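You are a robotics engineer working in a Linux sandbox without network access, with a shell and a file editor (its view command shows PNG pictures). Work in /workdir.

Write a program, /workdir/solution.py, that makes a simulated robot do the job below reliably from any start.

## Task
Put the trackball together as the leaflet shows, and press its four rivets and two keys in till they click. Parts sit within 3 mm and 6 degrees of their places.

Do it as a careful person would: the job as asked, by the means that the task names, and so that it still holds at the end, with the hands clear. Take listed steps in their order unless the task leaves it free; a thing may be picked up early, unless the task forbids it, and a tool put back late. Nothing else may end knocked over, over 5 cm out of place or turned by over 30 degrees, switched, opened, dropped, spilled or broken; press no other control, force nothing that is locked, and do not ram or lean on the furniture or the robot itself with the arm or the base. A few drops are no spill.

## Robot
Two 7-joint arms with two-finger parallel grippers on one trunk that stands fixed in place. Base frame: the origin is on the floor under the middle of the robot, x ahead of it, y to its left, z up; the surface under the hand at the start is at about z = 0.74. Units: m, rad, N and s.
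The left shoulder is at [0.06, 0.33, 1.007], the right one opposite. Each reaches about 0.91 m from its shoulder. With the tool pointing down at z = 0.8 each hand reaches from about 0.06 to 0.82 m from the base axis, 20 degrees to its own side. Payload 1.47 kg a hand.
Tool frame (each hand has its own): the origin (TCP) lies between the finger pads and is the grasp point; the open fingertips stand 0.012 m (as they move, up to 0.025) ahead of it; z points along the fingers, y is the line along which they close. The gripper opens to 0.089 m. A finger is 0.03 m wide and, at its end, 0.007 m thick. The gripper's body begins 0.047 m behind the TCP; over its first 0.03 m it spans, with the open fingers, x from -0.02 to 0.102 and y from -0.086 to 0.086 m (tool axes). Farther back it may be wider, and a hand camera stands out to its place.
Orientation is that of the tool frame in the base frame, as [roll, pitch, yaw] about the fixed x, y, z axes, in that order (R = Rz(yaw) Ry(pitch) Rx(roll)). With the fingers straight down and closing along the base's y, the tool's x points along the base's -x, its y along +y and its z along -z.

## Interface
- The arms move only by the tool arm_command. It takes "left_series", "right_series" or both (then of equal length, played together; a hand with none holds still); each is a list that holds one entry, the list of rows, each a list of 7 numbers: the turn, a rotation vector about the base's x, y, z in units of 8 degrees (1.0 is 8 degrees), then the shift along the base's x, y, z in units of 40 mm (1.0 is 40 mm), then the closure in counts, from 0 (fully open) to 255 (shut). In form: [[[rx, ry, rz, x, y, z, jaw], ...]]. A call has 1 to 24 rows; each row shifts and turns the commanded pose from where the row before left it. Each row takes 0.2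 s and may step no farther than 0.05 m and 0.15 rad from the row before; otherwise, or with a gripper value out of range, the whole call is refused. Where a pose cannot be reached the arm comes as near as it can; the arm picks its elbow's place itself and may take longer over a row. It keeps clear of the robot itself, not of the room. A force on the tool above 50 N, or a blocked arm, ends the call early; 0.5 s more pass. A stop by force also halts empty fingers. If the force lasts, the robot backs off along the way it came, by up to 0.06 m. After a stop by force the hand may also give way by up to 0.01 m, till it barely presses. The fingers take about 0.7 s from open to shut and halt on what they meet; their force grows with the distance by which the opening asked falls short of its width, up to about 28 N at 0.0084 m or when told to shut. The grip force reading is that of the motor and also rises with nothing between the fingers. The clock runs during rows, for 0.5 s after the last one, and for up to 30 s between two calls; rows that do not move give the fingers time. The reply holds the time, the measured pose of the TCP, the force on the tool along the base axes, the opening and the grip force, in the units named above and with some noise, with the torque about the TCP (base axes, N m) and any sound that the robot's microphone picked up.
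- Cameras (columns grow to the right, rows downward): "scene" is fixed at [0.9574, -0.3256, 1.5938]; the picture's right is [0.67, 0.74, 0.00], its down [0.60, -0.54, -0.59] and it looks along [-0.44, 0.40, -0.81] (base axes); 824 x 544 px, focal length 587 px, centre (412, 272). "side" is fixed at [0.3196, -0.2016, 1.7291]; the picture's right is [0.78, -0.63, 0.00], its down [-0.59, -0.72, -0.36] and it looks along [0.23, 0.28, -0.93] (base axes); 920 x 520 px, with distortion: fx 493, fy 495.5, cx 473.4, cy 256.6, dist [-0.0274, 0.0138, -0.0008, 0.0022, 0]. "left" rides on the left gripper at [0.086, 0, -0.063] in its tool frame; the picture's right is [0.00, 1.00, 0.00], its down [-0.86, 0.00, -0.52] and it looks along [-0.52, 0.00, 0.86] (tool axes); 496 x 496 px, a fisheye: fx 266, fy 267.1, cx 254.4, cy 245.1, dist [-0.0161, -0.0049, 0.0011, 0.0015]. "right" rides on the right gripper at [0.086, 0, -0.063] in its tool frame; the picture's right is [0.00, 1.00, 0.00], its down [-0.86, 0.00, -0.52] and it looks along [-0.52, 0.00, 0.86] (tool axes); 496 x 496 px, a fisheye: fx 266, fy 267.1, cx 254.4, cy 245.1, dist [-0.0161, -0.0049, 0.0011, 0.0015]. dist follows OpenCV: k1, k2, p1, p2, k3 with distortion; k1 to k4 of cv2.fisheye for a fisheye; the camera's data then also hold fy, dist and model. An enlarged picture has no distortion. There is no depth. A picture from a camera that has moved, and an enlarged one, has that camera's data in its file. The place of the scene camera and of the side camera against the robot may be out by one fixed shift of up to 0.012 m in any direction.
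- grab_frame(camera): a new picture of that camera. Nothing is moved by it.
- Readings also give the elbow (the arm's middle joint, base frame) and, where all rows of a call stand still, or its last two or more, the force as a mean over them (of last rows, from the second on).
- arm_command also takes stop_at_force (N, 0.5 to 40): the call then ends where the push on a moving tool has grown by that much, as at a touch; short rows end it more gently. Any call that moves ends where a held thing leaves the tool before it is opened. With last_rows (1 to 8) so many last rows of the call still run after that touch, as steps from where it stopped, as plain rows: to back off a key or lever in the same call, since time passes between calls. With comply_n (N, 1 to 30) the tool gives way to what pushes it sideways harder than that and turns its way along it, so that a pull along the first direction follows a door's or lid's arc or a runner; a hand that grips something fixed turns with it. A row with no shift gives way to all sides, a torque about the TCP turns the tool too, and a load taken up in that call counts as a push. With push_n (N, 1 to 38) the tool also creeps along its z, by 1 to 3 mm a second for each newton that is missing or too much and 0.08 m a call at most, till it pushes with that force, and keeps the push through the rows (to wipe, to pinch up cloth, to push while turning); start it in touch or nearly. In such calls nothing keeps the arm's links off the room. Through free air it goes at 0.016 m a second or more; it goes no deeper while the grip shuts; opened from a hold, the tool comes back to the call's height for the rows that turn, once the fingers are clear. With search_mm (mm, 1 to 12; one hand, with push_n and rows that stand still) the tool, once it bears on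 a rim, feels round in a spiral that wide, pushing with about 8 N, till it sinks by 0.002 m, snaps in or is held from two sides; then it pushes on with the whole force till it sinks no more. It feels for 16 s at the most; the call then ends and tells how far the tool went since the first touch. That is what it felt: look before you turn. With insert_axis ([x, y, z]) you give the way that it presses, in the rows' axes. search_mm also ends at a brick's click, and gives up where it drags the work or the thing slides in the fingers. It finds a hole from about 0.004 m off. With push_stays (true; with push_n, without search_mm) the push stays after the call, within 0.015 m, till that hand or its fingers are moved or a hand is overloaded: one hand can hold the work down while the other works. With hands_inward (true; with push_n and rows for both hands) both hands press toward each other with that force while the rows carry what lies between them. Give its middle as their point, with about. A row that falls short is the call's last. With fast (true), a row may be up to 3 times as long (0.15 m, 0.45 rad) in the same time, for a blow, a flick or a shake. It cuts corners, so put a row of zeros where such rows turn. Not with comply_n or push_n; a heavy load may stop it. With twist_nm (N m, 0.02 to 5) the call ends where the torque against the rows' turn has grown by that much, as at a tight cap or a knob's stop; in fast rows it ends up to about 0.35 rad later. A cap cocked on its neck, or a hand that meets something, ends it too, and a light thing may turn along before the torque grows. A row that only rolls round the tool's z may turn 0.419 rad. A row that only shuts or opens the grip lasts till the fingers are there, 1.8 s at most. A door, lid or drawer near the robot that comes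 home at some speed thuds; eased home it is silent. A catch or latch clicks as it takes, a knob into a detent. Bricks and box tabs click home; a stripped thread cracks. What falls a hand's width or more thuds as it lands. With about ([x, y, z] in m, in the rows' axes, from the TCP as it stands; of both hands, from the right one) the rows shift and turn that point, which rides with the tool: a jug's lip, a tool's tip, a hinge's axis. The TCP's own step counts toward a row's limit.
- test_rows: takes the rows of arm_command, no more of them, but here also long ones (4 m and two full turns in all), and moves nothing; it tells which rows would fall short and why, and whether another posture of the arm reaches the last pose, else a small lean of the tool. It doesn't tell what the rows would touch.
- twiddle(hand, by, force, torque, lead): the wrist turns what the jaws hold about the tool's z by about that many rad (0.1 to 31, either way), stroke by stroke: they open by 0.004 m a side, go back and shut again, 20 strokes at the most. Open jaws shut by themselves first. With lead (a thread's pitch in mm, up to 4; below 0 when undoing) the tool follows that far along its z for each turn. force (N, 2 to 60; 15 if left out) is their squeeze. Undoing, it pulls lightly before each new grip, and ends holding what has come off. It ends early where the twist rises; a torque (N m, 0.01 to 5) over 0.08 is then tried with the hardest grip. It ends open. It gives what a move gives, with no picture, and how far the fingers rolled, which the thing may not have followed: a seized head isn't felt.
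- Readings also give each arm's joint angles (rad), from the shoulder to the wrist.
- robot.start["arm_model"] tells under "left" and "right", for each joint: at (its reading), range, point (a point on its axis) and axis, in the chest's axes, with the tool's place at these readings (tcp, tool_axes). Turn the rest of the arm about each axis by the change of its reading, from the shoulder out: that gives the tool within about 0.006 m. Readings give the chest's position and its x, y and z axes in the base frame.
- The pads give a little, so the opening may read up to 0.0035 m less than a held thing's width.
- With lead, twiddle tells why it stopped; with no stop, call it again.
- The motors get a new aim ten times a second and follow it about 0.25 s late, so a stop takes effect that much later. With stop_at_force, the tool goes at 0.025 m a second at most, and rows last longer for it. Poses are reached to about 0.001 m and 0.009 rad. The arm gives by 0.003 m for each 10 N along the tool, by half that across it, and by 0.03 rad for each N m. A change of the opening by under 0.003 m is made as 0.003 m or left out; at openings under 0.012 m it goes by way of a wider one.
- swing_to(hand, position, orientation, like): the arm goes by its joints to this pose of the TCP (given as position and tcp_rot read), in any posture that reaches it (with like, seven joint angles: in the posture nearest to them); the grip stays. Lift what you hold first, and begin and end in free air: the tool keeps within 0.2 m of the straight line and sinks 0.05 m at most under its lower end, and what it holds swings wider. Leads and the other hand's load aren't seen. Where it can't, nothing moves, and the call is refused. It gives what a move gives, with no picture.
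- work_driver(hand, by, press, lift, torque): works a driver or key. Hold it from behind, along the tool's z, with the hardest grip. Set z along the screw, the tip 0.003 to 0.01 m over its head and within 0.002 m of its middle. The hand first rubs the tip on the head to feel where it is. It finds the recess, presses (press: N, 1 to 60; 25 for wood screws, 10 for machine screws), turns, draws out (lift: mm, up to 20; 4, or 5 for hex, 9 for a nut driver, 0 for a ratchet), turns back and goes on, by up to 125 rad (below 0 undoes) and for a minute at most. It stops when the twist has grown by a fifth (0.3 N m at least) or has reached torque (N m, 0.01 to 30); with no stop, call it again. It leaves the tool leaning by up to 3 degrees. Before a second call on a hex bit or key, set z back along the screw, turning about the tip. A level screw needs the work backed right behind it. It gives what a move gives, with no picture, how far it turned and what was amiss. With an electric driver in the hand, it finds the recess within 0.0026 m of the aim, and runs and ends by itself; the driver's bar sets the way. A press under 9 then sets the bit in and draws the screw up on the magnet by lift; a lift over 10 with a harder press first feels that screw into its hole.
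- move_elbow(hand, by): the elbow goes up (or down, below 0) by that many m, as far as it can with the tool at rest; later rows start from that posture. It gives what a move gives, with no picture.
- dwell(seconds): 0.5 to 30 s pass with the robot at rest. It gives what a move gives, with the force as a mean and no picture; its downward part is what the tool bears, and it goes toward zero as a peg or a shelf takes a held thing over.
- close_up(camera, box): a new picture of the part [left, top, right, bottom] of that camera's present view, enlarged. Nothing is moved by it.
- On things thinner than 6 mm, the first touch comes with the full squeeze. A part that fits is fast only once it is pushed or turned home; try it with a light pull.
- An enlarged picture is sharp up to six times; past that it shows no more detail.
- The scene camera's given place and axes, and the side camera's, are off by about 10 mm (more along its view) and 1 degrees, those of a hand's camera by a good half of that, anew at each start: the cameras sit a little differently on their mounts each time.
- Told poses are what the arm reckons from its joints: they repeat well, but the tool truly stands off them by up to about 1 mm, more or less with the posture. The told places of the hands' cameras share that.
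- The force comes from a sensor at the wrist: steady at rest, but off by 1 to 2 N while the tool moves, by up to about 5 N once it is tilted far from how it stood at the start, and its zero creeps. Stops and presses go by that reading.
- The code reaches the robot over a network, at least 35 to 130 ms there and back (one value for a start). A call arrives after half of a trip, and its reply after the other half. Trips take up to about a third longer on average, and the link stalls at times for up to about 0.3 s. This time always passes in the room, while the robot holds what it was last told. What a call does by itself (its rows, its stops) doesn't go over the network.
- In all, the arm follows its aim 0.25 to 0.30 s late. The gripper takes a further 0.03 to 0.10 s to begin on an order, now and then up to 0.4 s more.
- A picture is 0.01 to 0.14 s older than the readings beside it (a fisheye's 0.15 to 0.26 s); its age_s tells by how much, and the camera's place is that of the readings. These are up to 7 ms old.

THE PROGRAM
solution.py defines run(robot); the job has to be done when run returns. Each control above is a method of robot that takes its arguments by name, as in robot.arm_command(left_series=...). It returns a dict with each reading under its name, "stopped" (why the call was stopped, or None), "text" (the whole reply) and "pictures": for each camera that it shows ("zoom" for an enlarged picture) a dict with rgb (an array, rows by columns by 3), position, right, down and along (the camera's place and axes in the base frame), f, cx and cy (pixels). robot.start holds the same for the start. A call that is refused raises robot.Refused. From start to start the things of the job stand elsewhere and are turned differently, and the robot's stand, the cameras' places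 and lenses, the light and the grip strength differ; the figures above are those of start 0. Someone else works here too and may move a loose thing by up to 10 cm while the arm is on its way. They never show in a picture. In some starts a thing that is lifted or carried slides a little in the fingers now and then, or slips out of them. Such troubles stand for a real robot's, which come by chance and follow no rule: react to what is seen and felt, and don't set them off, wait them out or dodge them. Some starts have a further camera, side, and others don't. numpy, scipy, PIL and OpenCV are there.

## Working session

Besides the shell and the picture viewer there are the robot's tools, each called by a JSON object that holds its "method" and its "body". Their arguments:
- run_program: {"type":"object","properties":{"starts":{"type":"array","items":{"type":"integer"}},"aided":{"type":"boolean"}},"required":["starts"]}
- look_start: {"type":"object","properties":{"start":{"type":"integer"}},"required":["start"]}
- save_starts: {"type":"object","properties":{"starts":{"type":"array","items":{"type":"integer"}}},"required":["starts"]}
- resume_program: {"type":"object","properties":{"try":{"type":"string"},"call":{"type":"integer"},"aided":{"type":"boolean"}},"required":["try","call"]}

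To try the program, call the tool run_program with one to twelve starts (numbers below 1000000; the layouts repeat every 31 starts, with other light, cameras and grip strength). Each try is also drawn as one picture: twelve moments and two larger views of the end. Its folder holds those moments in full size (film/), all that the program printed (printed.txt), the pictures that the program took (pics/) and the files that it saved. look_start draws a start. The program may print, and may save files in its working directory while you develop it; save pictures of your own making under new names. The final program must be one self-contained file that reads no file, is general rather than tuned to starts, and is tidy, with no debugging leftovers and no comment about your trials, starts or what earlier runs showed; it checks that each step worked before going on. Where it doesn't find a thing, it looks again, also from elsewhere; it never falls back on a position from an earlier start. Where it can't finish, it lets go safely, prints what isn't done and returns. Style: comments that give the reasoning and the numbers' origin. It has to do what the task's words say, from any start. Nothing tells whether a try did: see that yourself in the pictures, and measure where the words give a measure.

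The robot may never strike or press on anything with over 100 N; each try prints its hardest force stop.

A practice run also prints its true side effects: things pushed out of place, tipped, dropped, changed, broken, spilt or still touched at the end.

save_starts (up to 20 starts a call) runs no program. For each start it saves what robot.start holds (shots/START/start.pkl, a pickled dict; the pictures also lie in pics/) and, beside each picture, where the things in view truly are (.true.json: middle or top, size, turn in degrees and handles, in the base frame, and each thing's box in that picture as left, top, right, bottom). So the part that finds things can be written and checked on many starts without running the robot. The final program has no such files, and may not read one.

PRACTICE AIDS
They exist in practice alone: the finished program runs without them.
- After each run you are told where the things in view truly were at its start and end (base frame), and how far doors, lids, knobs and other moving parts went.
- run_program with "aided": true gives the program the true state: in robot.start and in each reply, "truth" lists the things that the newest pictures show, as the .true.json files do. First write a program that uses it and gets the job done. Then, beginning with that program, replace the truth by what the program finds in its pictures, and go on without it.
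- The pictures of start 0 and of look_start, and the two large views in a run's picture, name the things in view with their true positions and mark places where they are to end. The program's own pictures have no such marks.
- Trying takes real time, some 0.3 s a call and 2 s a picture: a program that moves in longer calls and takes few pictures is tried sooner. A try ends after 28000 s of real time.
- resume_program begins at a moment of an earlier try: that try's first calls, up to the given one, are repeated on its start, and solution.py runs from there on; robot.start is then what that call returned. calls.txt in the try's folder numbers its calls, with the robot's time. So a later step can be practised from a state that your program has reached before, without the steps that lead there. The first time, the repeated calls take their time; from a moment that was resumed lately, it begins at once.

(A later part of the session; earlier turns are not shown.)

```bash
cd /workdir; python3 - <<'E'
import re
from collections import defaultdict
d=defaultdict(list);s=None
for l in open('summ.txt'):
    if l.startswith('=='): s=int(l.split()[2]); continue
    n=l.split('[')[0].strip(); d[n].append((s,l[l.index('['):].strip()))
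for n in d:
    print('##',n)
    for s,l in d[n]:
        p=re.findall(r'\[[^\]]*\]|-?[\d.]+',l)
        print(s,p[0][1:-1].replace(',',''),p[2][:-2],p[3],end=' | ')
    print()
E
```

```text
## click key
0 0.528 -0.365 0.75 11 0 | 0 0.602 -0.338 0.757 -139 24 | 1 0.504 -0.282 0.76 141 0 | 1 0.664 -0.146 0.76 -121 0 | 2 0.529 -0.154 0.76 -177 0 | 2 0.535 -0.25 0.76 -90 0 | 3 0.51 -0.244 0.755 134 19 | 3 0.51 -0.13 0.76 -126 0 | 4 0.535 -0.23 0.76 -90 0 | 4 0.647 -0.4 0.753 -38 22 | 5 0.586 -0.304 0.753 17 76 | 5 0.742 -0.301 0.753 14 76 | 6 0.599 -0.193 0.76 -158 0 | 6 0.643 -0.314 0.75 -15 0 | 7 0.546 -0.301 0.76 60 0 | 7 0.64 -0.378 0.76 55 0 | 8 0.439 -0.28 0.76 3 0 | 8 0.468 -0.368 0.75 109 0 | 9 0.585 -0.08 0.76 -90 0 | 9 0.603 -0.006 0.76 -158 0 | 10 0.541 -0.265 0.76 -18 0 | 10 0.554 -0.208 0.76 -7 0 | 11 0.478 -0.212 0.76 36 0 | 11 0.591 -0.387 0.757 -37 26 | 12 0.485 -0.25 0.76 -90 0 | 12 0.489 -0.315 0.76 -151 0 | 13 0.535 -0.3 0.76 -90 0 | 13 0.544 -0.179 0.76 125 0 | 14 0.436 -0.167 0.76 15 0 | 14 0.481 -0.018 0.76 -86 0 | 15 0.49 -0.074 0.76 82 0 | 15 0.566 -0.229 0.76 0 0 | 16 0.445 -0.12 0.76 16 0 | 16 0.455 -0.193 0.76 -90 0 | 17 0.535 -0.28 0.76 -90 0 | 17 0.561 -0.372 0.76 -153 0 | 18 0.588 -0.013 0.76 -74 0 | 18 0.593 -0.122 0.76 -61 0 | 19 0.493 -0.103 0.76 -32 0 | 19 0.507 -0.299 0.75 -144 0 | 20 0.435 -0.13 0.76 -90 0 | 20 0.456 -0.224 0.76 157 0 | 21 0.485 -0.13 0.76 -90 0 | 21 0.527 -0.297 0.75 79 0 | 22 0.506 -0.322 0.75 -122 0 | 22 0.573 -0.321 0.75 84 0 | 23 0.481 -0.234 0.76 147 0 | 23 0.652 -0.404 0.753 -154 76 | 24 0.485 -0.25 0.76 -90 0 | 24 0.613 -0.344 0.75 5 0 | 25 0.499 -0.102 0.76 -101 0 | 25 0.5 -0.222 0.76 174 0 | 26 0.435 -0.3 0.76 -90 0 | 26 0.463 -0.42 0.75 0 0 | 27 0.585 -0.13 0.76 -90 0 | 27 0.61 -0.294 0.75 -176 0 | 28 0.481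 -0.075 0.76 -46 0 | 28 0.523 -0.278 0.75 -121 0 | 29 0.585 -0.23 0.76 -90 0 | 29 0.689 -0.418 0.75 55 0 | 30 0.48 -0.214 0.76 -87 0 | 30 0.503 -0.109 0.76 -31 0 | 
## click switch
0 0.408 -0.046 0.75 105 0 | 0 0.765 0.273 0.75 -31 0 | 1 0.551 0.299 0.76 -150 0 | 1 0.722 -0.007 0.76 -18 0 | 2 0.506 -0.079 0.76 173 0 | 2 0.628 0.249 0.76 -36 0 | 3 0.576 0.261 0.76 -72 0 | 3 0.738 0.285 0.76 -140 0 | 4 0.804 0.144 0.755 143 38 | 4 0.821 0.204 0.75 9 0 | 5 0.607 0.218 0.76 170 0 | 5 0.835 0.202 0.76 9 0 | 6 0.58 0.042 0.76 109 0 | 6 0.825 0.262 0.76 -9 0 | 7 0.548 0.198 0.76 69 0 | 7 0.651 0.097 0.76 55 0 | 8 0.411 0.269 0.76 -2 0 | 8 0.437 0.143 0.76 -34 0 | 9 0.595 0.276 0.76 -7 0 | 9 0.825 0.348 0.76 -79 0 | 10 0.468 0.057 0.75 105 90 | 10 0.803 0.088 0.75 -89 0 | 11 0.582 0.25 0.76 112 0 | 11 0.756 0.263 0.75 -52 0 | 12 0.395 -0.012 0.75 94 0 | 12 0.433 0.203 0.75 -44 0 | 13 0.663 0.219 0.76 -58 0 | 13 0.667 0.104 0.76 -2 0 | 14 0.379 0.282 0.746 -89 90 | 14 0.426 0.012 0.76 66 0 | 15 0.431 0.257 0.75 97 0 | 15 0.741 0.034 0.76 10 0 | 16 0.407 0.222 0.76 41 0 | 16 0.673 0.29 0.76 139 0 | 17 0.609 0.221 0.754 -65 40 | 17 0.786 0.121 0.76 114 0 | 18 0.523 0.085 0.75 -147 0 | 18 0.675 0.3 0.76 -145 0 | 19 0.45 0.34 0.76 -73 0 | 19 0.619 0.232 0.76 135 0 | 20 0.475 0.003 0.76 -83 0 | 20 0.654 0.353 0.76 -67 0 | 21 0.476 0.174 0.76 172 0 | 21 0.723 0.059 0.76 15 0 | 22 0.419 0.081 0.75 49 0 | 22 0.426 0.04 0.75 -3 0 | 23 0.425 0.072 0.746 -60 90 | 23 0.433 -0.115 0.75 -59 0 | 24 0.668 0.325 0.75 1 0 | 24 0.761 0.311 0.75 95 0 | 25 0.484 0.055 0.76 -169 0 | 25 0.722 0.235 0.76 122 0 | 26 0.499 0.283 0.75 -111 90 | 26 0.69 0.222 0.76 157 0 | 27 0.565 0.166 0.76 -119 0 | 27 0.598 0.127 0.76 -118 0 | 28 0.472 0.353 0.76 79 0 | 28 0.547 0.325 0.76 -9 0 | 29 0.613 0.078 0.76 61 0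 | 29 0.633 0.169 0.76 20 0 | 30 0.689 0.32 0.746 180 90 | 30 0.765 0.039 0.746 -29 90 | 
## encoder roller
0 0.496 0.08 0.76 46 7 | 0 0.609 0.23 0.76 129 7 | 1 0.475 0.231 0.76 77 7 | 1 0.773 0.248 0.75 98 7 | 2 0.556 0.131 0.76 -137 7 | 2 0.622 0.11 0.761 123 57 | 3 0.462 0.417 0.755 -42 22 | 3 0.551 0.351 0.76 -161 7 | 4 0.605 0.323 0.751 114 105 | 4 0.654 0.233 0.76 80 7 | 5 0.542 0.187 0.755 7 22 | 5 0.604 0.141 0.76 108 7 | 6 0.564 0.447 0.751 69 150 | 6 0.901 0.2 0.751 80 38 | 7 0.562 0.105 0.76 34 7 | 7 0.647 0.193 0.76 -118 7 | 8 0.603 0.204 0.76 -87 7 | 8 0.698 0.042 0.755 -169 22 | 9 0.6 0.431 0.75 46 7 | 9 0.658 0.272 0.76 -164 7 | 10 0.486 -0.008 0.756 173 8 | 10 0.549 0.264 0.756 104 8 | 11 0.519 0.27 0.755 -42 22 | 11 0.808 0.22 0.751 -16 144 | 12 0.44 -0.061 0.756 -142 8 | 12 0.707 0.327 0.75 -167 90 | 13 0.546 0.093 0.76 111 7 | 13 0.55 0.033 0.76 1 7 | 14 0.699 0.076 0.755 -179 22 | 14 0.7 0.206 0.756 19 8 | 15 0.484 0.174 0.76 -145 7 | 15 0.488 0.247 0.76 46 7 | 16 0.451 0.322 0.76 -94 7 | 16 0.618 0.187 0.76 73 173 | 17 0.646 0.044 0.763 29 0 | 17 0.787 0.026 0.76 -79 7 | 18 0.548 0.164 0.757 -29 31 | 18 0.874 0.38 0.75 -77 7 | 19 0.433 0.218 0.756 178 8 | 19 0.515 0.24 0.76 89 7 | 20 0.479 0.351 0.76 164 7 | 20 0.57 0.367 0.756 124 156 | 21 0.404 0.212 0.751 40 117 | 21 0.496 0.271 0.76 -120 7 | 22 0.683 0.308 0.76 14 32 | 22 0.733 0.071 0.76 -91 7 | 23 0.467 -0.023 0.76 154 7 | 23 0.654 0.245 0.76 -119 8 | 24 0.752 0.195 0.756 38 151 | 24 0.791 0.04 0.751 69 129 | 25 0.432 0.023 0.755 34 22 | 25 0.47 0.315 0.755 -134 52 | 26 0.405 0.097 0.76 93 7 | 26 0.451 -0.028 0.76 -12 7 | 27 0.541 0.277 0.756 -160 8 | 27 0.674 0.375 0.755 -78 22 | 28 0.451 0.244 0.758 -34 14 | 28 0.818 0.402 0.751 87 55 | 29 0.775 0.25 0.76 -16 7 | 29 0.849 0.119 0.755 -151 22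 | 30 0.485 0.341 0.751 -117 130 | 30 0.621 0.271 0.76 -79 7 | 
## idler roller
0 0.402 0.176 0.748 -35 112 | 1 0.557 0.091 0.758 -6 0 | 2 0.474 0.076 0.748 69 0 | 3 0.405 0.073 0.748 -47 130 | 4 0.632 0.064 0.76 128 31 | 5 0.571 0.302 0.758 -79 0 | 6 0.556 -0.005 0.758 -73 19 | 7 0.56 0.28 0.748 178 0 | 8 0.459 0.337 0.748 -73 136 | 9 0.504 0.165 0.748 97 0 | 10 0.614 0.277 0.748 152 0 | 11 0.612 0.213 0.758 94 25 | 12 0.73 0.25 0.758 -141 9 | 13 0.522 0.186 0.758 50 0 | 14 0.443 0.142 0.758 -64 10 | 15 0.726 0.296 0.758 31 9 | 16 0.416 0.301 0.758 -101 15 | 17 0.508 -0.023 0.758 115 8 | 18 0.734 0.236 0.758 -154 14 | 19 0.619 0.167 0.758 105 0 | 20 0.701 0.301 0.754 11 23 | 21 0.412 0.086 0.748 -177 0 | 22 0.633 0.244 0.758 -28 0 | 23 0.412 0.001 0.748 -89 0 | 24 0.457 0.108 0.758 -38 11 | 25 0.726 -0.071 0.758 -98 11 | 26 0.37 -0.13 0.748 137 0 | 27 0.539 0.22 0.753 -112 24 | 28 0.46 0.416 0.753 116 21 | 29 0.851 -0.024 0.753 -46 20 | 30 0.723 0.099 0.758 -170 26 | 
## optical sensor
0 0.488 0.296 0.766 -100 0 | 0 0.552 0.308 0.766 116 0 | 1 0.733 0.032 0.766 12 0 | 1 0.738 -0.046 0.766 -91 0 | 2 0.549 0.22 0.766 97 0 | 2 0.551 0.285 0.766 -175 0 | 3 0.454 0.058 0.766 -10 0 | 3 0.464 0.322 0.766 -133 0 | 4 0.474 0.094 0.747 -130 75 | 4 0.768 0.11 0.766 -88 0 | 5 0.602 0.027 0.766 -33 0 | 5 0.858 0.286 0.756 59 0 | 6 0.559 0.241 0.766 -20 0 | 6 0.616 0.186 0.766 52 0 | 7 0.557 0.05 0.766 -104 0 | 7 0.671 0.043 0.766 160 0 | 8 0.72 0.213 0.747 -73 90 | 8 0.721 0.255 0.756 -130 0 | 9 0.745 0.275 0.766 86 0 | 9 0.825 0.174 0.766 53 0 | 10 0.54 0.169 0.766 60 0 | 10 0.738 0.101 0.766 -13 0 | 11 0.465 0.126 0.766 -85 0 | 11 0.477 0.063 0.766 2 0 | 12 0.476 0.206 0.766 4 0 | 12 0.762 0.145 0.756 -85 0 | 13 0.503 0.248 0.766 -121 0 | 13 0.755 0.132 0.766 101 0 | 14 0.397 0.126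 0.766 -47 0 | 14 0.681 0.326 0.766 -29 0 | 15 0.499 0.041 0.766 131 0 | 15 0.65 0.376 0.751 78 90 | 16 0.51 0.232 0.766 -29 0 | 16 0.544 0.312 0.766 -124 0 | 17 0.482 0.107 0.756 -46 0 | 17 0.827 -0.031 0.747 104 75 | 18 0.507 0.288 0.747 -90 75 | 18 0.806 0.426 0.751 103 90 | 19 0.475 0.048 0.766 121 0 | 19 0.654 0.346 0.766 -46 0 | 20 0.359 0.155 0.756 -86 0 | 20 0.436 0.171 0.766 -140 0 | 21 0.472 0.348 0.766 150 0 | 21 0.498 0.063 0.766 147 0 | 22 0.451 0.2 0.766 29 0 | 22 0.762 0.253 0.756 87 0 | 23 0.733 0.139 0.766 127 0 | 23 0.775 0.086 0.751 132 90 | 24 0.625 0.309 0.766 -153 0 | 24 0.634 0.17 0.766 -105 0 | 25 0.508 0.244 0.766 -143 0 | 25 0.583 0.292 0.766 -54 0 | 26 0.509 0.187 0.766 173 0 | 26 0.646 0.277 0.747 0 90 | 27 0.699 0.19 0.766 179 0 | 27 0.761 0.183 0.757 1 90 | 28 0.464 0.286 0.766 -8 0 | 28 0.494 0.172 0.766 -141 0 | 29 0.601 0.278 0.756 176 0 | 29 0.755 0.201 0.766 136 0 | 30 0.718 -0.044 0.766 13 0 | 30 0.743 0.136 0.766 6 0 | 
## push rivet
0 0.483 -0.363 0.745 -111 73 | 0 0.504 -0.278 0.757 -119 90 | 0 0.505 -0.12 0.757 -86 90 | 0 0.517 -0.325 0.757 -52 90 | 1 0.509 -0.144 0.757 113 90 | 1 0.521 -0.359 0.745 81 73 | 1 0.58 -0.177 0.757 -120 90 | 1 0.602 -0.124 0.757 -11 90 | 2 0.529 -0.295 0.757 31 90 | 2 0.566 -0.366 0.746 38 72 | 2 0.608 -0.327 0.757 72 90 | 2 0.636 -0.356 0.746 34 72 | 3 0.489 -0.182 0.757 -61 90 | 3 0.495 -0.022 0.757 -54 90 | 3 0.577 -0.028 0.757 53 90 | 3 0.67 -0.009 0.757 74 90 | 4 0.541 -0.177 0.757 -63 90 | 4 0.567 -0.265 0.757 -91 90 | 4 0.594 -0.39 0.751 -86 180 | 4 0.702 -0.368 0.757 -46 90 | 5 0.589 -0.109 0.757 -8 90 | 5 0.604 -0.051 0.757 178 90 | 5 0.606 -0.189 0.757 -54 90 | 5 0.64 -0.071 0.757 -152 90 | 6 0.583 -0.304 0.746 -95 72 | 6 0.621 -0.064 0.757 -83 90 | 6 0.623 -0.271 0.757 -100 90 | 6 0.64 -0.099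 0.761 -90 0 | 7 0.506 -0.406 0.747 41 90 | 7 0.537 -0.181 0.757 -27 90 | 7 0.57 -0.42 0.746 -174 72 | 7 0.621 -0.424 0.745 -148 73 | 8 0.46 -0.104 0.757 6 90 | 8 0.461 -0.222 0.757 50 90 | 8 0.49 -0.149 0.761 -90 0 | 8 0.499 -0.342 0.746 -70 72 | 9 0.594 -0.2 0.757 -172 90 | 9 0.6 -0.149 0.757 -41 90 | 9 0.674 -0.255 0.745 -87 73 | 9 0.722 -0.248 0.745 -42 73 | 10 0.54 -0.397 0.746 19 72 | 10 0.583 -0.166 0.757 10 90 | 10 0.588 -0.421 0.745 110 73 | 10 0.665 -0.386 0.75 -89 110 | 11 0.48 -0.38 0.757 -26 90 | 11 0.493 -0.147 0.757 -98 90 | 11 0.532 -0.175 0.757 -92 90 | 11 0.693 -0.168 0.757 -112 90 | 12 0.484 -0.204 0.757 25 90 | 12 0.516 -0.258 0.757 37 90 | 12 0.626 -0.114 0.757 -26 90 | 12 0.705 -0.119 0.757 -105 90 | 13 0.533 -0.4 0.746 22 72 | 13 0.583 -0.401 0.745 -173 73 | 13 0.698 -0.366 0.757 -19 90 | 13 0.733 -0.155 0.757 179 90 | 14 0.443 -0.043 0.757 -50 90 | 14 0.452 -0.262 0.745 127 73 | 14 0.453 -0.215 0.757 -87 90 | 14 0.466 -0.117 0.757 103 90 | 15 0.557 -0.266 0.757 15 90 | 15 0.558 -0.081 0.757 -19 90 | 15 0.567 -0.112 0.757 -22 90 | 15 0.578 -0.308 0.745 -33 73 | 16 0.479 -0.267 0.757 37 90 | 16 0.499 -0.317 0.746 37 72 | 16 0.566 -0.072 0.757 -13 90 | 16 0.643 -0.064 0.757 15 90 | 17 0.572 -0.501 0.747 113 90 | 17 0.588 -0.209 0.757 82 90 | 17 0.605 -0.454 0.746 8 72 | 17 0.686 -0.437 0.751 -169 180 | 18 0.593 -0.207 0.757 4 90 | 18 0.595 -0.081 0.757 -74 90 | 18 0.678 -0.273 0.745 -73 73 | 18 0.713 -0.248 0.751 -120 180 | 19 0.495 -0.15 0.757 79 90 | 19 0.61 -0.3 0.745 147 73 | 19 0.647 -0.272 0.757 -177 90 | 19 0.679 -0.063 0.757 -151 90 | 20 0.438 -0.293 0.746 86 72 | 20 0.489 -0.309 0.747 -27 90 | 20 0.49 -0.099 0.761 -90 0 | 20 0.519 -0.131 0.757 2 90 | 21 0.479 -0.245 0.757 -131 90 | 21 0.494 -0.066 0.757 -89 90 | 21 0.615 -0.264 0.757 -62 90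 | 21 0.644 -0.068 0.757 -123 90 | 22 0.481 -0.203 0.757 -59 90 | 22 0.497 -0.262 0.757 67 90 | 22 0.535 -0.065 0.757 -125 90 | 22 0.624 -0.27 0.757 142 90 | 23 0.493 -0.31 0.757 140 90 | 23 0.541 -0.357 0.757 173 90 | 23 0.548 -0.419 0.745 98 73 | 23 0.667 -0.159 0.757 -152 90 | 24 0.496 -0.2 0.757 29 90 | 24 0.496 -0.115 0.757 -55 90 | 24 0.501 -0.323 0.757 -50 90 | 24 0.568 -0.316 0.757 -35 90 | 25 0.52 -0.357 0.751 -72 180 | 25 0.54 -0.149 0.761 -90 0 | 25 0.58 -0.363 0.745 -145 73 | 25 0.623 -0.12 0.757 -2 90 | 26 0.428 -0.246 0.757 15 90 | 26 0.461 -0.155 0.757 36 90 | 26 0.6 -0.368 0.757 38 90 | 26 0.607 -0.17 0.757 -88 90 | 27 0.598 -0.047 0.757 80 90 | 27 0.621 -0.098 0.757 177 90 | 27 0.654 -0.304 0.745 167 73 | 27 0.711 -0.263 0.757 52 90 | 28 0.502 -0.221 0.757 -22 90 | 28 0.582 -0.213 0.757 -55 90 | 28 0.59 -0.011 0.757 74 90 | 28 0.644 -0.222 0.757 -37 90 | 29 0.586 -0.401 0.746 9 72 | 29 0.608 -0.188 0.757 105 90 | 29 0.659 -0.406 0.745 116 73 | 29 0.673 -0.174 0.757 5 90 | 30 0.503 -0.322 0.757 -65 90 | 30 0.548 -0.364 0.746 37 72 | 30 0.676 -0.118 0.757 -10 90 | 30 0.705 -0.148 0.757 -67 90 | 
## trackball cover
0 0.639 -0.18 0.766 6 0 | 1 0.667 -0.317 0.766 -56 0 | 2 0.717 -0.213 0.766 79 0 | 3 0.657 -0.166 0.766 67 0 | 4 0.695 -0.25 0.766 -171 0 | 5 0.75 -0.165 0.766 -90 0 | 6 0.768 -0.206 0.766 103 0 | 7 0.7 -0.265 0.766 -90 0 | 8 0.617 -0.2 0.766 -29 0 | 9 0.777 -0.111 0.766 91 0 | 10 0.7 -0.265 0.766 -90 0 | 11 0.65 -0.265 0.766 -90 0 | 12 0.654 -0.24 0.766 -105 0 | 13 0.7 -0.265 0.766 -90 0 | 14 0.605 -0.079 0.766 -173 0 | 15 0.683 -0.187 0.766 -173 0 | 16 0.616 -0.183 0.766 80 0 | 17 0.7 -0.315 0.766 -90 0 | 18 0.75 -0.115 0.766 -90 0 | 19 0.667 -0.167 0.766 3 0 | 20 0.6 -0.165 0.766 -90 0 | 21 0.65 -0.165 0.766 -90 0 | 22 0.65 -0.165 0.766 -90 0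 | 23 0.65 -0.265 0.766 -90 0 | 24 0.65 -0.215 0.766 -90 0 | 25 0.65 -0.215 0.766 -90 0 | 26 0.6 -0.265 0.766 -90 0 | 27 0.74 -0.142 0.766 96 0 | 28 0.65 -0.115 0.766 -90 0 | 29 0.741 -0.299 0.766 92 0 | 30 0.665 -0.251 0.766 -174 0 | 
## trackball housing
0 0.62 -0.01 0.777 -90 0 | 1 0.62 -0.01 0.777 -90 0 | 3 0.62 0.09 0.777 -90 0 | 8 0.57 -0.01 0.777 -90 0 | 10 0.67 -0.06 0.777 -90 0 | 11 0.62 -0.06 0.777 -90 0 | 12 0.62 -0.01 0.777 -90 0 | 13 0.67 -0.06 0.777 -90 0 | 14 0.57 0.09 0.777 -90 0 | 15 0.62 0.04 0.777 -90 0 | 16 0.57 0.04 0.777 -90 0 | 19 0.62 0.04 0.777 -90 0 | 20 0.57 0.04 0.777 -90 0 | 21 0.62 0.04 0.777 -90 0 | 22 0.62 0.04 0.777 -90 0 | 23 0.62 -0.06 0.777 -90 0 | 24 0.62 -0.01 0.777 -90 0 | 25 0.62 -0.01 0.777 -90 0 | 26 0.57 -0.06 0.777 -90 0 | 28 0.62 0.09 0.777 -90 0 | 
## yellow ball
0 0.628 0.115 0.779 12 0 | 1 0.499 -0.075 0.779 -82 0 | 2 0.544 -0.01 0.779 176 0 | 3 0.496 0.212 0.779 -61 0 | 4 0.542 -0.092 0.779 88 0 | 5 0.721 0.317 0.779 -67 0 | 6 0.694 0.197 0.779 164 0 | 7 0.827 0.227 0.769 -81 0 | 8 0.396 -0.098 0.779 21 0 | 9 0.519 0.022 0.769 -6 0 | 10 0.547 -0.092 0.779 -100 0 | 11 0.56 0.132 0.779 3 0 | 12 0.472 0.106 0.779 81 0 | 13 0.518 -0.065 0.779 13 0 | 14 0.566 0.216 0.779 -179 0 | 15 0.624 0.226 0.779 -176 0 | 16 0.367 0.002 0.769 -89 0 | 17 0.511 -0.197 0.779 94 0 | 18 0.56 0.394 0.779 132 0 | 19 0.447 0.132 0.779 -27 0 | 20 0.422 0.009 0.779 172 0 | 21 0.599 0.318 0.779 161 0 | 22 0.49 0.085 0.779 123 0 | 23 0.776 0.229 0.769 19 0 | 24 0.494 0.294 0.779 -156 0 | 25 0.603 0.196 0.779 -47 0 | 26 0.397 0.226 0.779 -4 0 | 27 0.575 0.353 0.779 93 0 | 28 0.423 0.06 0.769 45 0 | 29 0.591 -0.027 0.779 51 0 | 30 0.766 0.267 0.769 160 0 | 
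## trackball kit board
4 0.645 -0.06 0.752 -90 0 | 5 0.695 0.04 0.752 -90 0 | 6 0.695 0.04 0.752 -90 0 | 9 0.695 0.09 0.752 -90 0 | 17 0.645 -0.11 0.752 -90 0 | 18 0.695 0.09 0.752 -90 0 | 29 0.695 -0.06 0.752 -90 0 | 30 0.595 -0.01 0.752 -90 0 | 
```

```bash
cd /workdir; mkdir -p v; python3 - <<'E'
from PIL import Image
for k in range(0,2):
    W=Image.new('RGB',(824*2,544*2))
    for i in range(4):
        s=[0,1,2,3,4,5,23,30][k*4+i]
        W.paste(Image.open(f'shots/{s}/pics/000_scene.png'),((i%2)*824,(i//2)*544))
    W.save(f'v/m{k}.png')
E
```

```text
(no output)
```

View /workdir/v/m0.png

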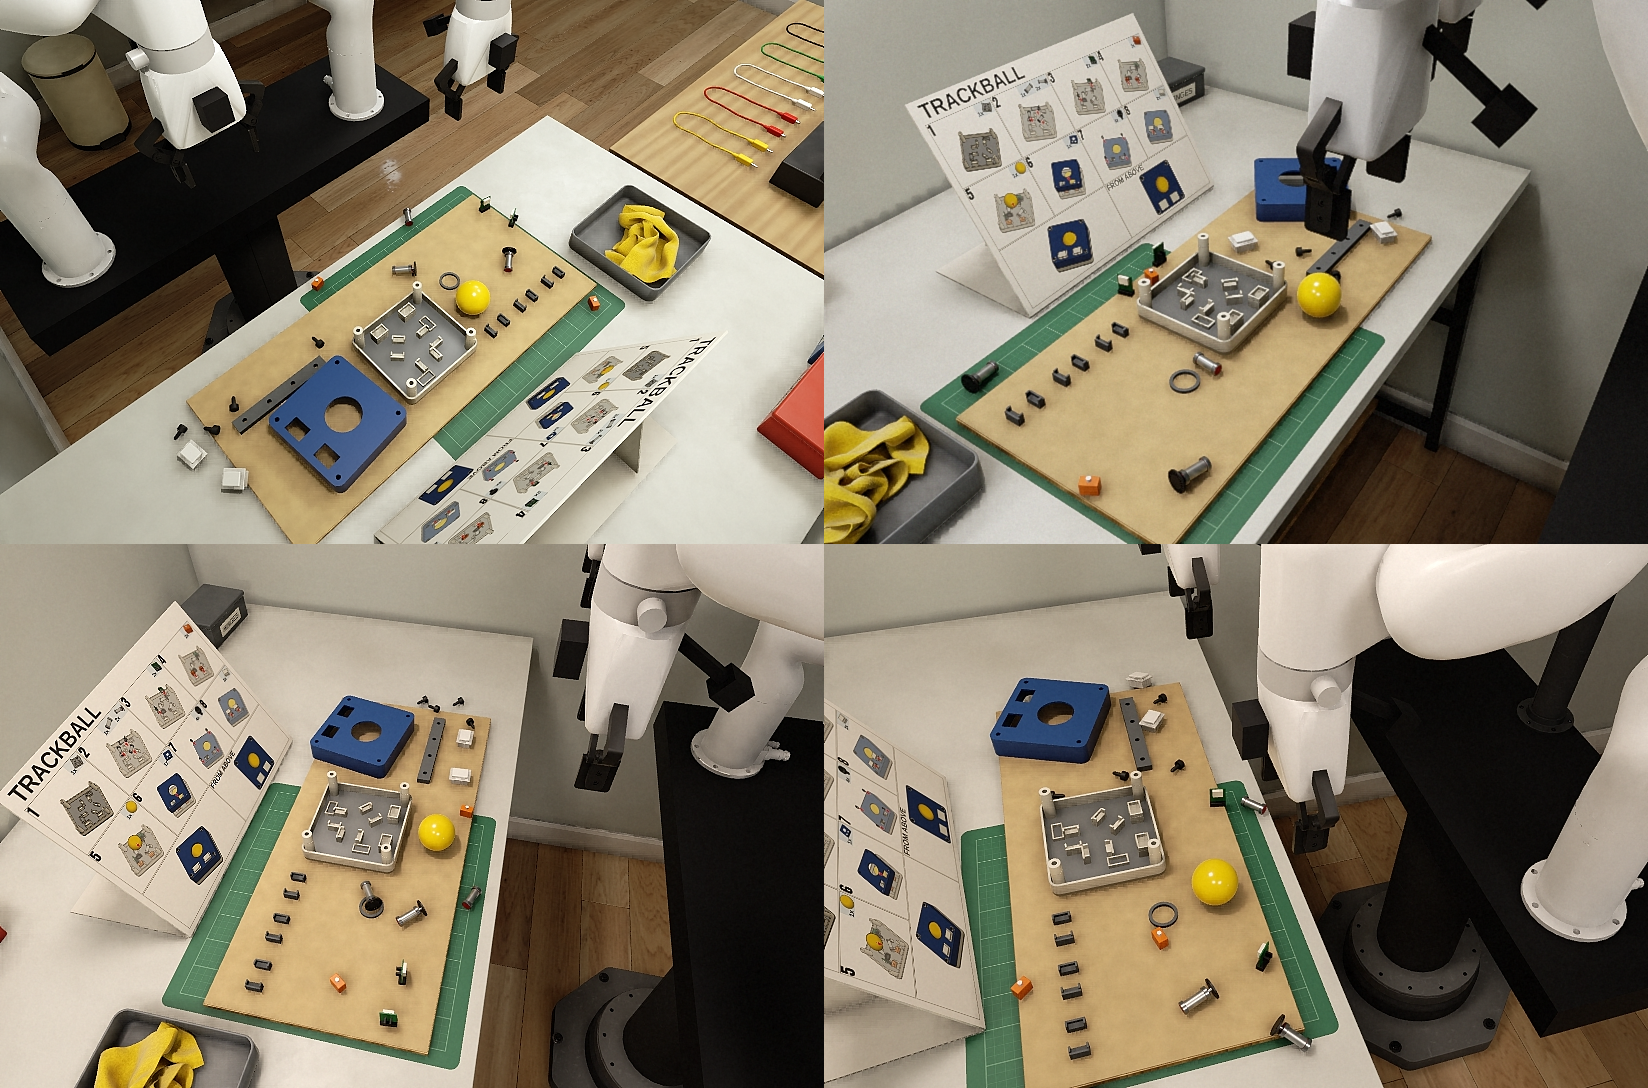

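View /workdir/v/m1.png

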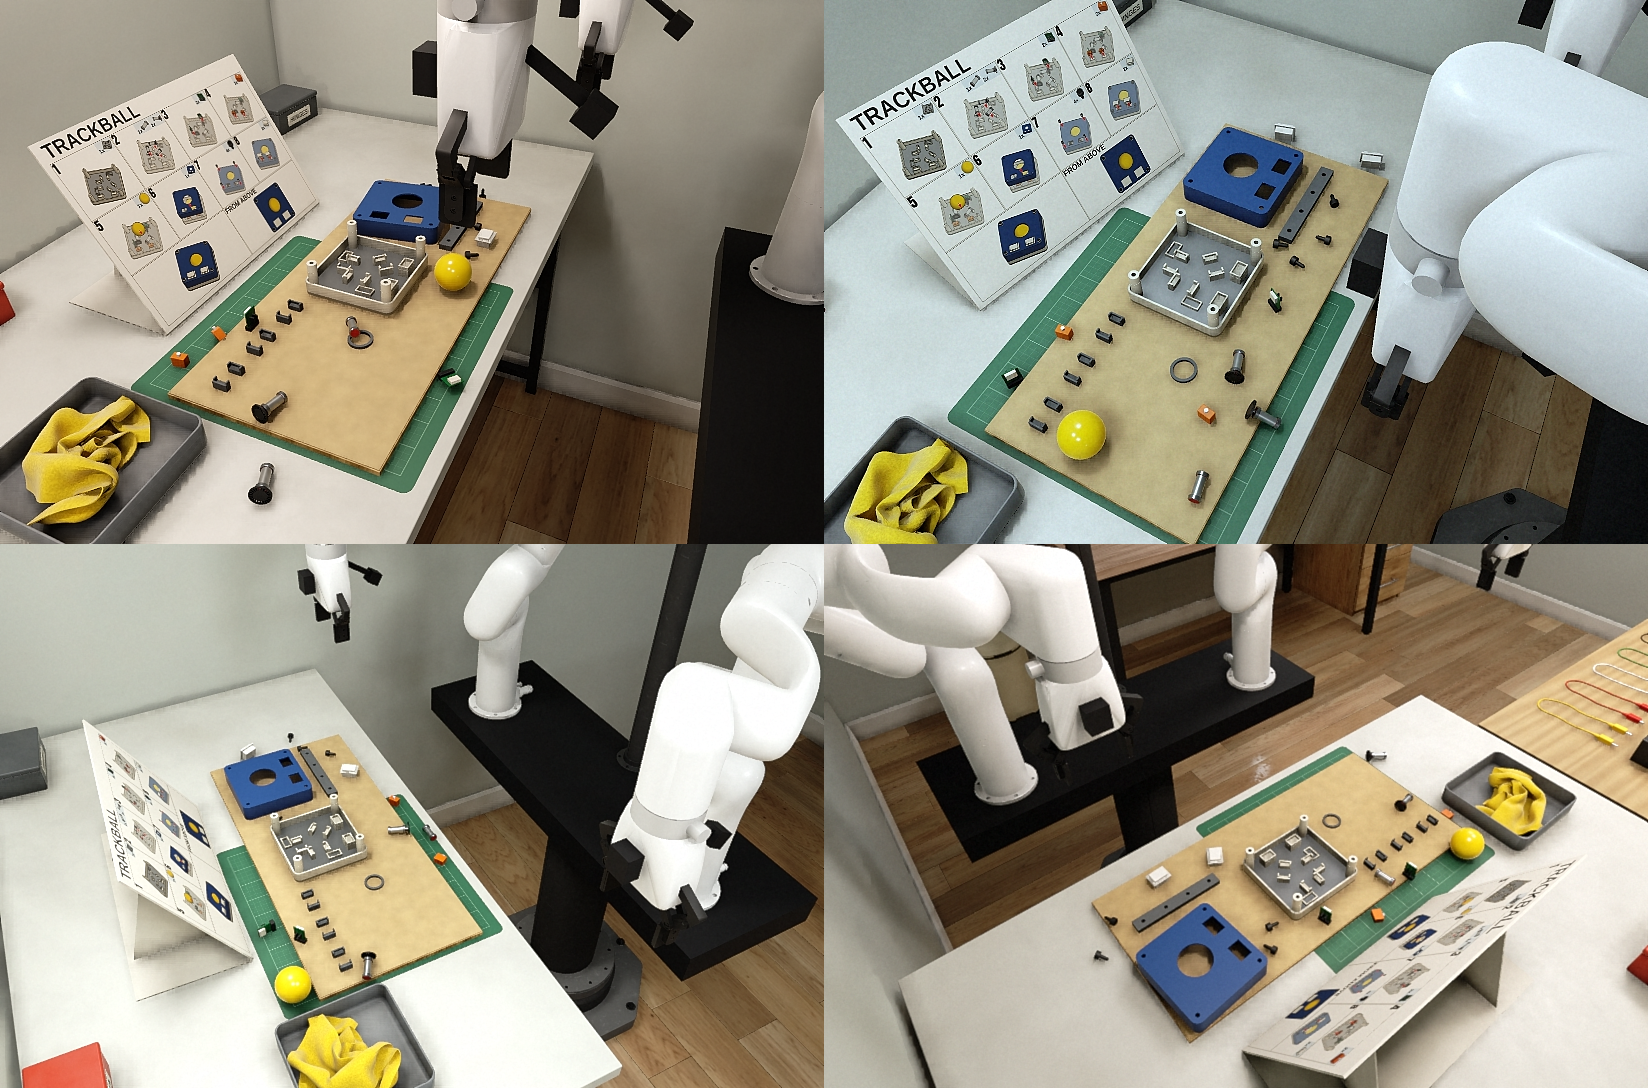

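```bash
cd /workdir; cat > solution.py <<'E'
import numpy as np, pickle
def run(robot):
    for box in ([0,0,380,300],[20,80,140,190],[100,60,220,170],[170,30,290,140],[240,0,360,110],[70,150,190,260],[150,110,270,220],[210,80,330,190],[260,50,380,160],[150,190,270,290],[240,110,370,220],[290,200,450,350]):
        r=robot.close_up(camera='scene',box=box)
        p=r['pictures']['zoom']
        print({a:(b if a!='rgb' else b.shape) for a,b in p.items()})
    print(r['text'])
    print([k for k in dir(robot) if not k.startswith('_')])
    print(robot.start.get('truth'))
E
```

```text
(no output)
```

{"method": "run_program", "body": {"starts": [5], "aided": true}}

```text
start 5: the program ran to its end; ended at 1 s after 12 calls; force stops 0; side effects: none; picture: runs/003_start5/film.png
truly, at the start (base frame, m): encoder roller middle [0.604, 0.141, 0.76], turned 108.0 degrees; encoder roller middle [0.542, 0.187, 0.755], turned 7.0 degrees; idler roller middle [0.571, 0.302, 0.758], turned -79.0 degrees; optical sensor middle [0.602, 0.027, 0.766], turned -33.0 degrees; optical sensor middle [0.858, 0.286, 0.756], turned 59.0 degrees; click switch middle [0.607, 0.218, 0.76], turned 170.0 degrees; click switch middle [0.835, 0.202, 0.76], turned 9.0 degrees; yellow ball middle [0.721, 0.317, 0.779], turned -67.0 degrees; trackball cover middle [0.75, -0.165, 0.766], turned -90.0 degrees; push rivet middle [0.589, -0.109, 0.757], turned -8.0 degrees; push rivet middle [0.64, -0.071, 0.757], turned -152.0 degrees; push rivet middle [0.606, -0.189, 0.757], turned -54.0 degrees; push rivet middle [0.604, -0.051, 0.757], turned 178.0 degrees; click key middle [0.742, -0.301, 0.753], turned 14.0 degrees; click key middle [0.586, -0.304, 0.753], turned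 17.0 degrees; trackball kit board middle [0.695, 0.04, 0.752], turned -90.0 degrees
truly, at the end (base frame, m): encoder roller middle [0.604, 0.141, 0.76], turned 108.0 degrees; encoder roller middle [0.542, 0.187, 0.755], turned 7.0 degrees; idler roller middle [0.571, 0.302, 0.758], turned -79.0 degrees; optical sensor middle [0.602, 0.027, 0.766], turned -33.0 degrees; optical sensor middle [0.858, 0.286, 0.756], turned 59.0 degrees; click switch middle [0.607, 0.218, 0.76], turned 170.0 degrees; click switch middle [0.835, 0.202, 0.76], turned 9.0 degrees; yellow ball middle [0.721, 0.317, 0.779], turned -67.0 degrees; trackball cover middle [0.75, -0.165, 0.766], turned -90.0 degrees; push rivet middle [0.589, -0.109, 0.757], turned -8.0 degrees; push rivet middle [0.64, -0.071, 0.757], turned -152.0 degrees; push rivet middle [0.606, -0.189, 0.757], turned -54.0 degrees; push rivet middle [0.604, -0.051, 0.757], turned 178.0 degrees; click key middle [0.742, -0.301, 0.753], turned 14.0 degrees; click key middle [0.586, -0.304, 0.753], turned 17.0 degrees; trackball kit board middle [0.695, 0.04, 0.752], turned -90.0 degrees
0.596 ]), 'along': array([ 0.2745, -0.529 , -0.803 ]), 'f': 2452.9, 'cx': 564.3, 'cy': 261.1, 'age_s': 0.115, 'rgb': (544, 824, 3)}
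3.63 times; it has an f, cx and cy of its own
['Refused', 'start']
[{'name': 'encoder roller', 'centre': [0.604, 0.141, 0.76], 'size': [0.041, 0.026, 0.026], 'yaw': 108.0, 'tilt': 7, 'foot_top_z': [0.745, 0.776]}, {'name': 'encoder roller', 'centre': [0.542, 0.187, 0.755], 'size': [0.041, 0.026, 0.026], 'yaw': 7.0, 'tilt': 22, 'foot_top_z': [0.735, 0.774]}, {'name': 'idler roller', 'centre': [0.571, 0.302, 0.758], 'size': [0.034, 0.016, 0.016], 'yaw': -79.0, 'tilt': 0, 'foot_top_z': [0.75, 0.766]}, {'name': 'optical sensor', 'centre': [0.602, 0.027, 0.766], 'size': [0.022, 0.014, 0.032], 'yaw': -33.0, 'tilt': 0, 'foot_top_z': [0.75, 0.782]}, {'name': 'optical sensor', 'centre': [0.858, 0.286, 0.756], 'size': [0.022, 0.014, 0.032], 'yaw': 59.0, 'tilt': 0, 'foot_top_z': [0.74, 0.772]}, {'name': 'click switch', 'centre': [0.607, 0.218, 0.76], 'size': [0.02, 0.012, 0.02], 'yaw': 170.0, 'tilt': 0, 'foot_top_z': [0.75, 0.77]}, {'name': 'click switch', 'centre': [0.835, 0.202, 0.76], 'size': [0.02, 0.012, 0.02], 'yaw': 9.0, 'tilt': 0, 'foot_top_z': [0.75, 0.77]}, {'name': 'yellow ball', 'centre': [0.721, 0.317, 0.779], 'size': [0.057, 0.057, 0.057], 'yaw': -67.0, 'tilt': 0, 'foot_top_z': [0.75, 0.807]}, {'name': 'trackball cover', 'centre': [0.75, -0.165, 0.766], 'size': [0.15, 0.146, 0.033], 'yaw': -90.0, 'tilt': 0, 'foot_top_z': [0.75, 0.783]}, {'name': 'push rivet', 'centre': [0.589, -0.109, 0.757], 'size': [0.014, 0.014, 0.023], 'yaw': -8.0, 'tilt': 90, 'foot_top_z': [0.75, 0.764]}, {'name': 'push rivet', 'centre': [0.64, -0.071, 0.757], 'size': [0.014, 0.014, 0.023], 'yaw': -152.0, 'tilt': 90, 'foot_top_z': [0.75, 0.764]}, {'name': 'push rivet', 'centre': [0.606, -0.189, 0.757], 'size': [0.014, 0.014, 0.023], 'yaw': -54.0, 'tilt': 90, 'foot_top_z': [0.75, 0.764]}, {'name':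 'push rivet', 'centre': [0.604, -0.051, 0.757], 'size': [0.014, 0.014, 0.023], 'yaw': 178.0, 'tilt': 90, 'foot_top_z': [0.75, 0.764]}, {'name': 'click key', 'centre': [0.742, -0.301, 0.753], 'size': [0.036, 0.028, 0.02], 'yaw': 14.0, 'tilt': 76, 'foot_top_z': [0.737, 0.769]}, {'name': 'click key', 'centre': [0.586, -0.304, 0.753], 'size': [0.036, 0.028, 0.02], 'yaw': 17.0, 'tilt': 76, 'foot_top_z': [0.737, 0.769]}, {'name': 'trackball kit board', 'centre': [0.695, 0.04, 0.752], 'size': [0.64, 0.3, 0.025], 'yaw': -90.0, 'tilt': 0, 'foot_top_z': [0.74, 0.765]}]
```

```bash
cd /workdir; ls -R runs/003_start5 | head -60; cat runs/003_start5/calls.txt; head -c 1500 runs/003_start5/printed.txt; python3 - <<'E'
from PIL import Image
import glob
fs=sorted(glob.glob('runs/003_start5/pics/*zoom*.png'))
print(fs)
for k in range(3):
    W=Image.new('RGB',(824*2,544*2))
    for i in range(4):
        W.paste(Image.open(fs[k*4+i]),((i%2)*824,(i//2)*544))
    W.save(f'v/m{k}.png')
E
```

```text
runs/003_start5:
calls.txt
film
film.png
pics
printed.txt
solution.py

runs/003_start5/film:
00_0s.png
01_0s.png
02_0s.png
03_0s.png
04_0s.png
05_0s.png
06_1s.png
07_1s.png
08_1s.png
09_1s.png
10_1s.png
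11_1s.png

runs/003_start5/pics:
000_left.json
000_left.png
000_right.json
000_right.png
000_scene.json
000_scene.png
000_side.json
000_side.png
001_zoom.json
001_zoom.png
002_zoom.json
002_zoom.png
003_zoom.json
003_zoom.png
004_zoom.json
004_zoom.png
005_zoom.json
005_zoom.png
006_zoom.json
006_zoom.png
007_zoom.json
007_zoom.png
008_zoom.json
008_zoom.png
009_zoom.json
009_zoom.png
010_zoom.json
010_zoom.png
011_zoom.json
011_zoom.png
012_zoom.json
012_zoom.png
1 0.1 s close_up
2 0.2 s close_up
3 0.2 s close_up
4 0.3 s close_up
5 0.3 s close_up
6 0.4 s close_up
7 0.5 s close_up
8 0.5 s close_up
9 0.6 s close_up
10 0.7 s close_up
11 0.7 s close_up
12 0.8 s close_up
{'position': array([0.4155, 0.5252, 1.5228]), 'right': array([-0.8876, -0.4606,  0.    ]), 'down': array([-0.3698,  0.7128, -0.596 ]), 'along': array([ 0.2745, -0.529 , -0.803 ]), 'f': 1226.4, 'cx': 747.1, 'cy': 493.2, 'age_s': 0.127, 'rgb': (544, 824, 3)}
{'position': array([0.4155, 0.5252, 1.5228]), 'right': array([-0.8876, -0.4606,  0.    ]), 'down': array([-0.3698,  0.7128, -0.596 ]), 'along': array([ 0.2745, -0.529 , -0.803 ]), 'f': 3344.9, 'cx': 2037.5, 'cy': 949.5, 'age_s': 0.13, 'rgb': (544, 824, 3)}
{'position': array([0.4155, 0.5252, 1.5228]), 'right': array([-0.8876, -0.4606,  0.    ]), 'down': array([-0.3698,  0.7128, -0.596 ]), 'along': array([ 0.2745, -0.529 , -0.803 ]), 'f': 3344.9, 'cx': 1658.3, 'cy': 1048.4, 'age_s': 0.123, 'rgb': (544, 824, 3)}
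{'position': array([0.4155, 0.5252, 1.5228]), 'right': array([-0.8876, -0.4606,  0.    ]), 'down': array([-0.3698,  0.7128, -0.596 ]), 'along': array([ 0.2745, -0.529 , -0.803 ]), 'f': 3344.9, 'cx': 1312.1, 'cy': 1196.8, 'age_s': 0.116, 'rgb': (544, 824, 3)}
{'position': array([0.4155, 0.5252, 1.5228]), 'right': array([-0.8876, -0.4606,  0.    ]), 'down': array([-0.3698,  0.7128, -0.596 ]), 'along': array([ 0.2745, -0.529 , -0.803 ]), 'f': 3344.9, 'cx': 965.9, 'cy': 1345.2, 'age_s': 0.109, 'rgb': (544, 824, 3)}
{'position': array([0.4155, 0.5252, 1.5228]), 'right': array([-0.8876, -0.4606,  0.    ]), 'down': array([-0.3698,  0.7128, -0.596 ]), 'along': array([ 0.2745, -0.529 , -0.803 ]), 'f': 3344.9, 'cx': 1806.6, 'cy['runs/003_start5/pics/001_zoom.png', 'runs/003_start5/pics/002_zoom.png', 'runs/003_start5/pics/003_zoom.png', 'runs/003_start5/pics/004_zoom.png', 'runs/003_start5/pics/005_zoom.png', 'runs/003_start5/pics/006_zoom.png', 'runs/003_start5/pics/007_zoom.png', 'runs/003_start5/pics/008_zoom.png', 'runs/003_start5/pics/009_zoom.png', 'runs/003_start5/pics/010_zoom.png', 'runs/003_start5/pics/011_zoom.png', 'runs/003_start5/pics/012_zoom.png']
```

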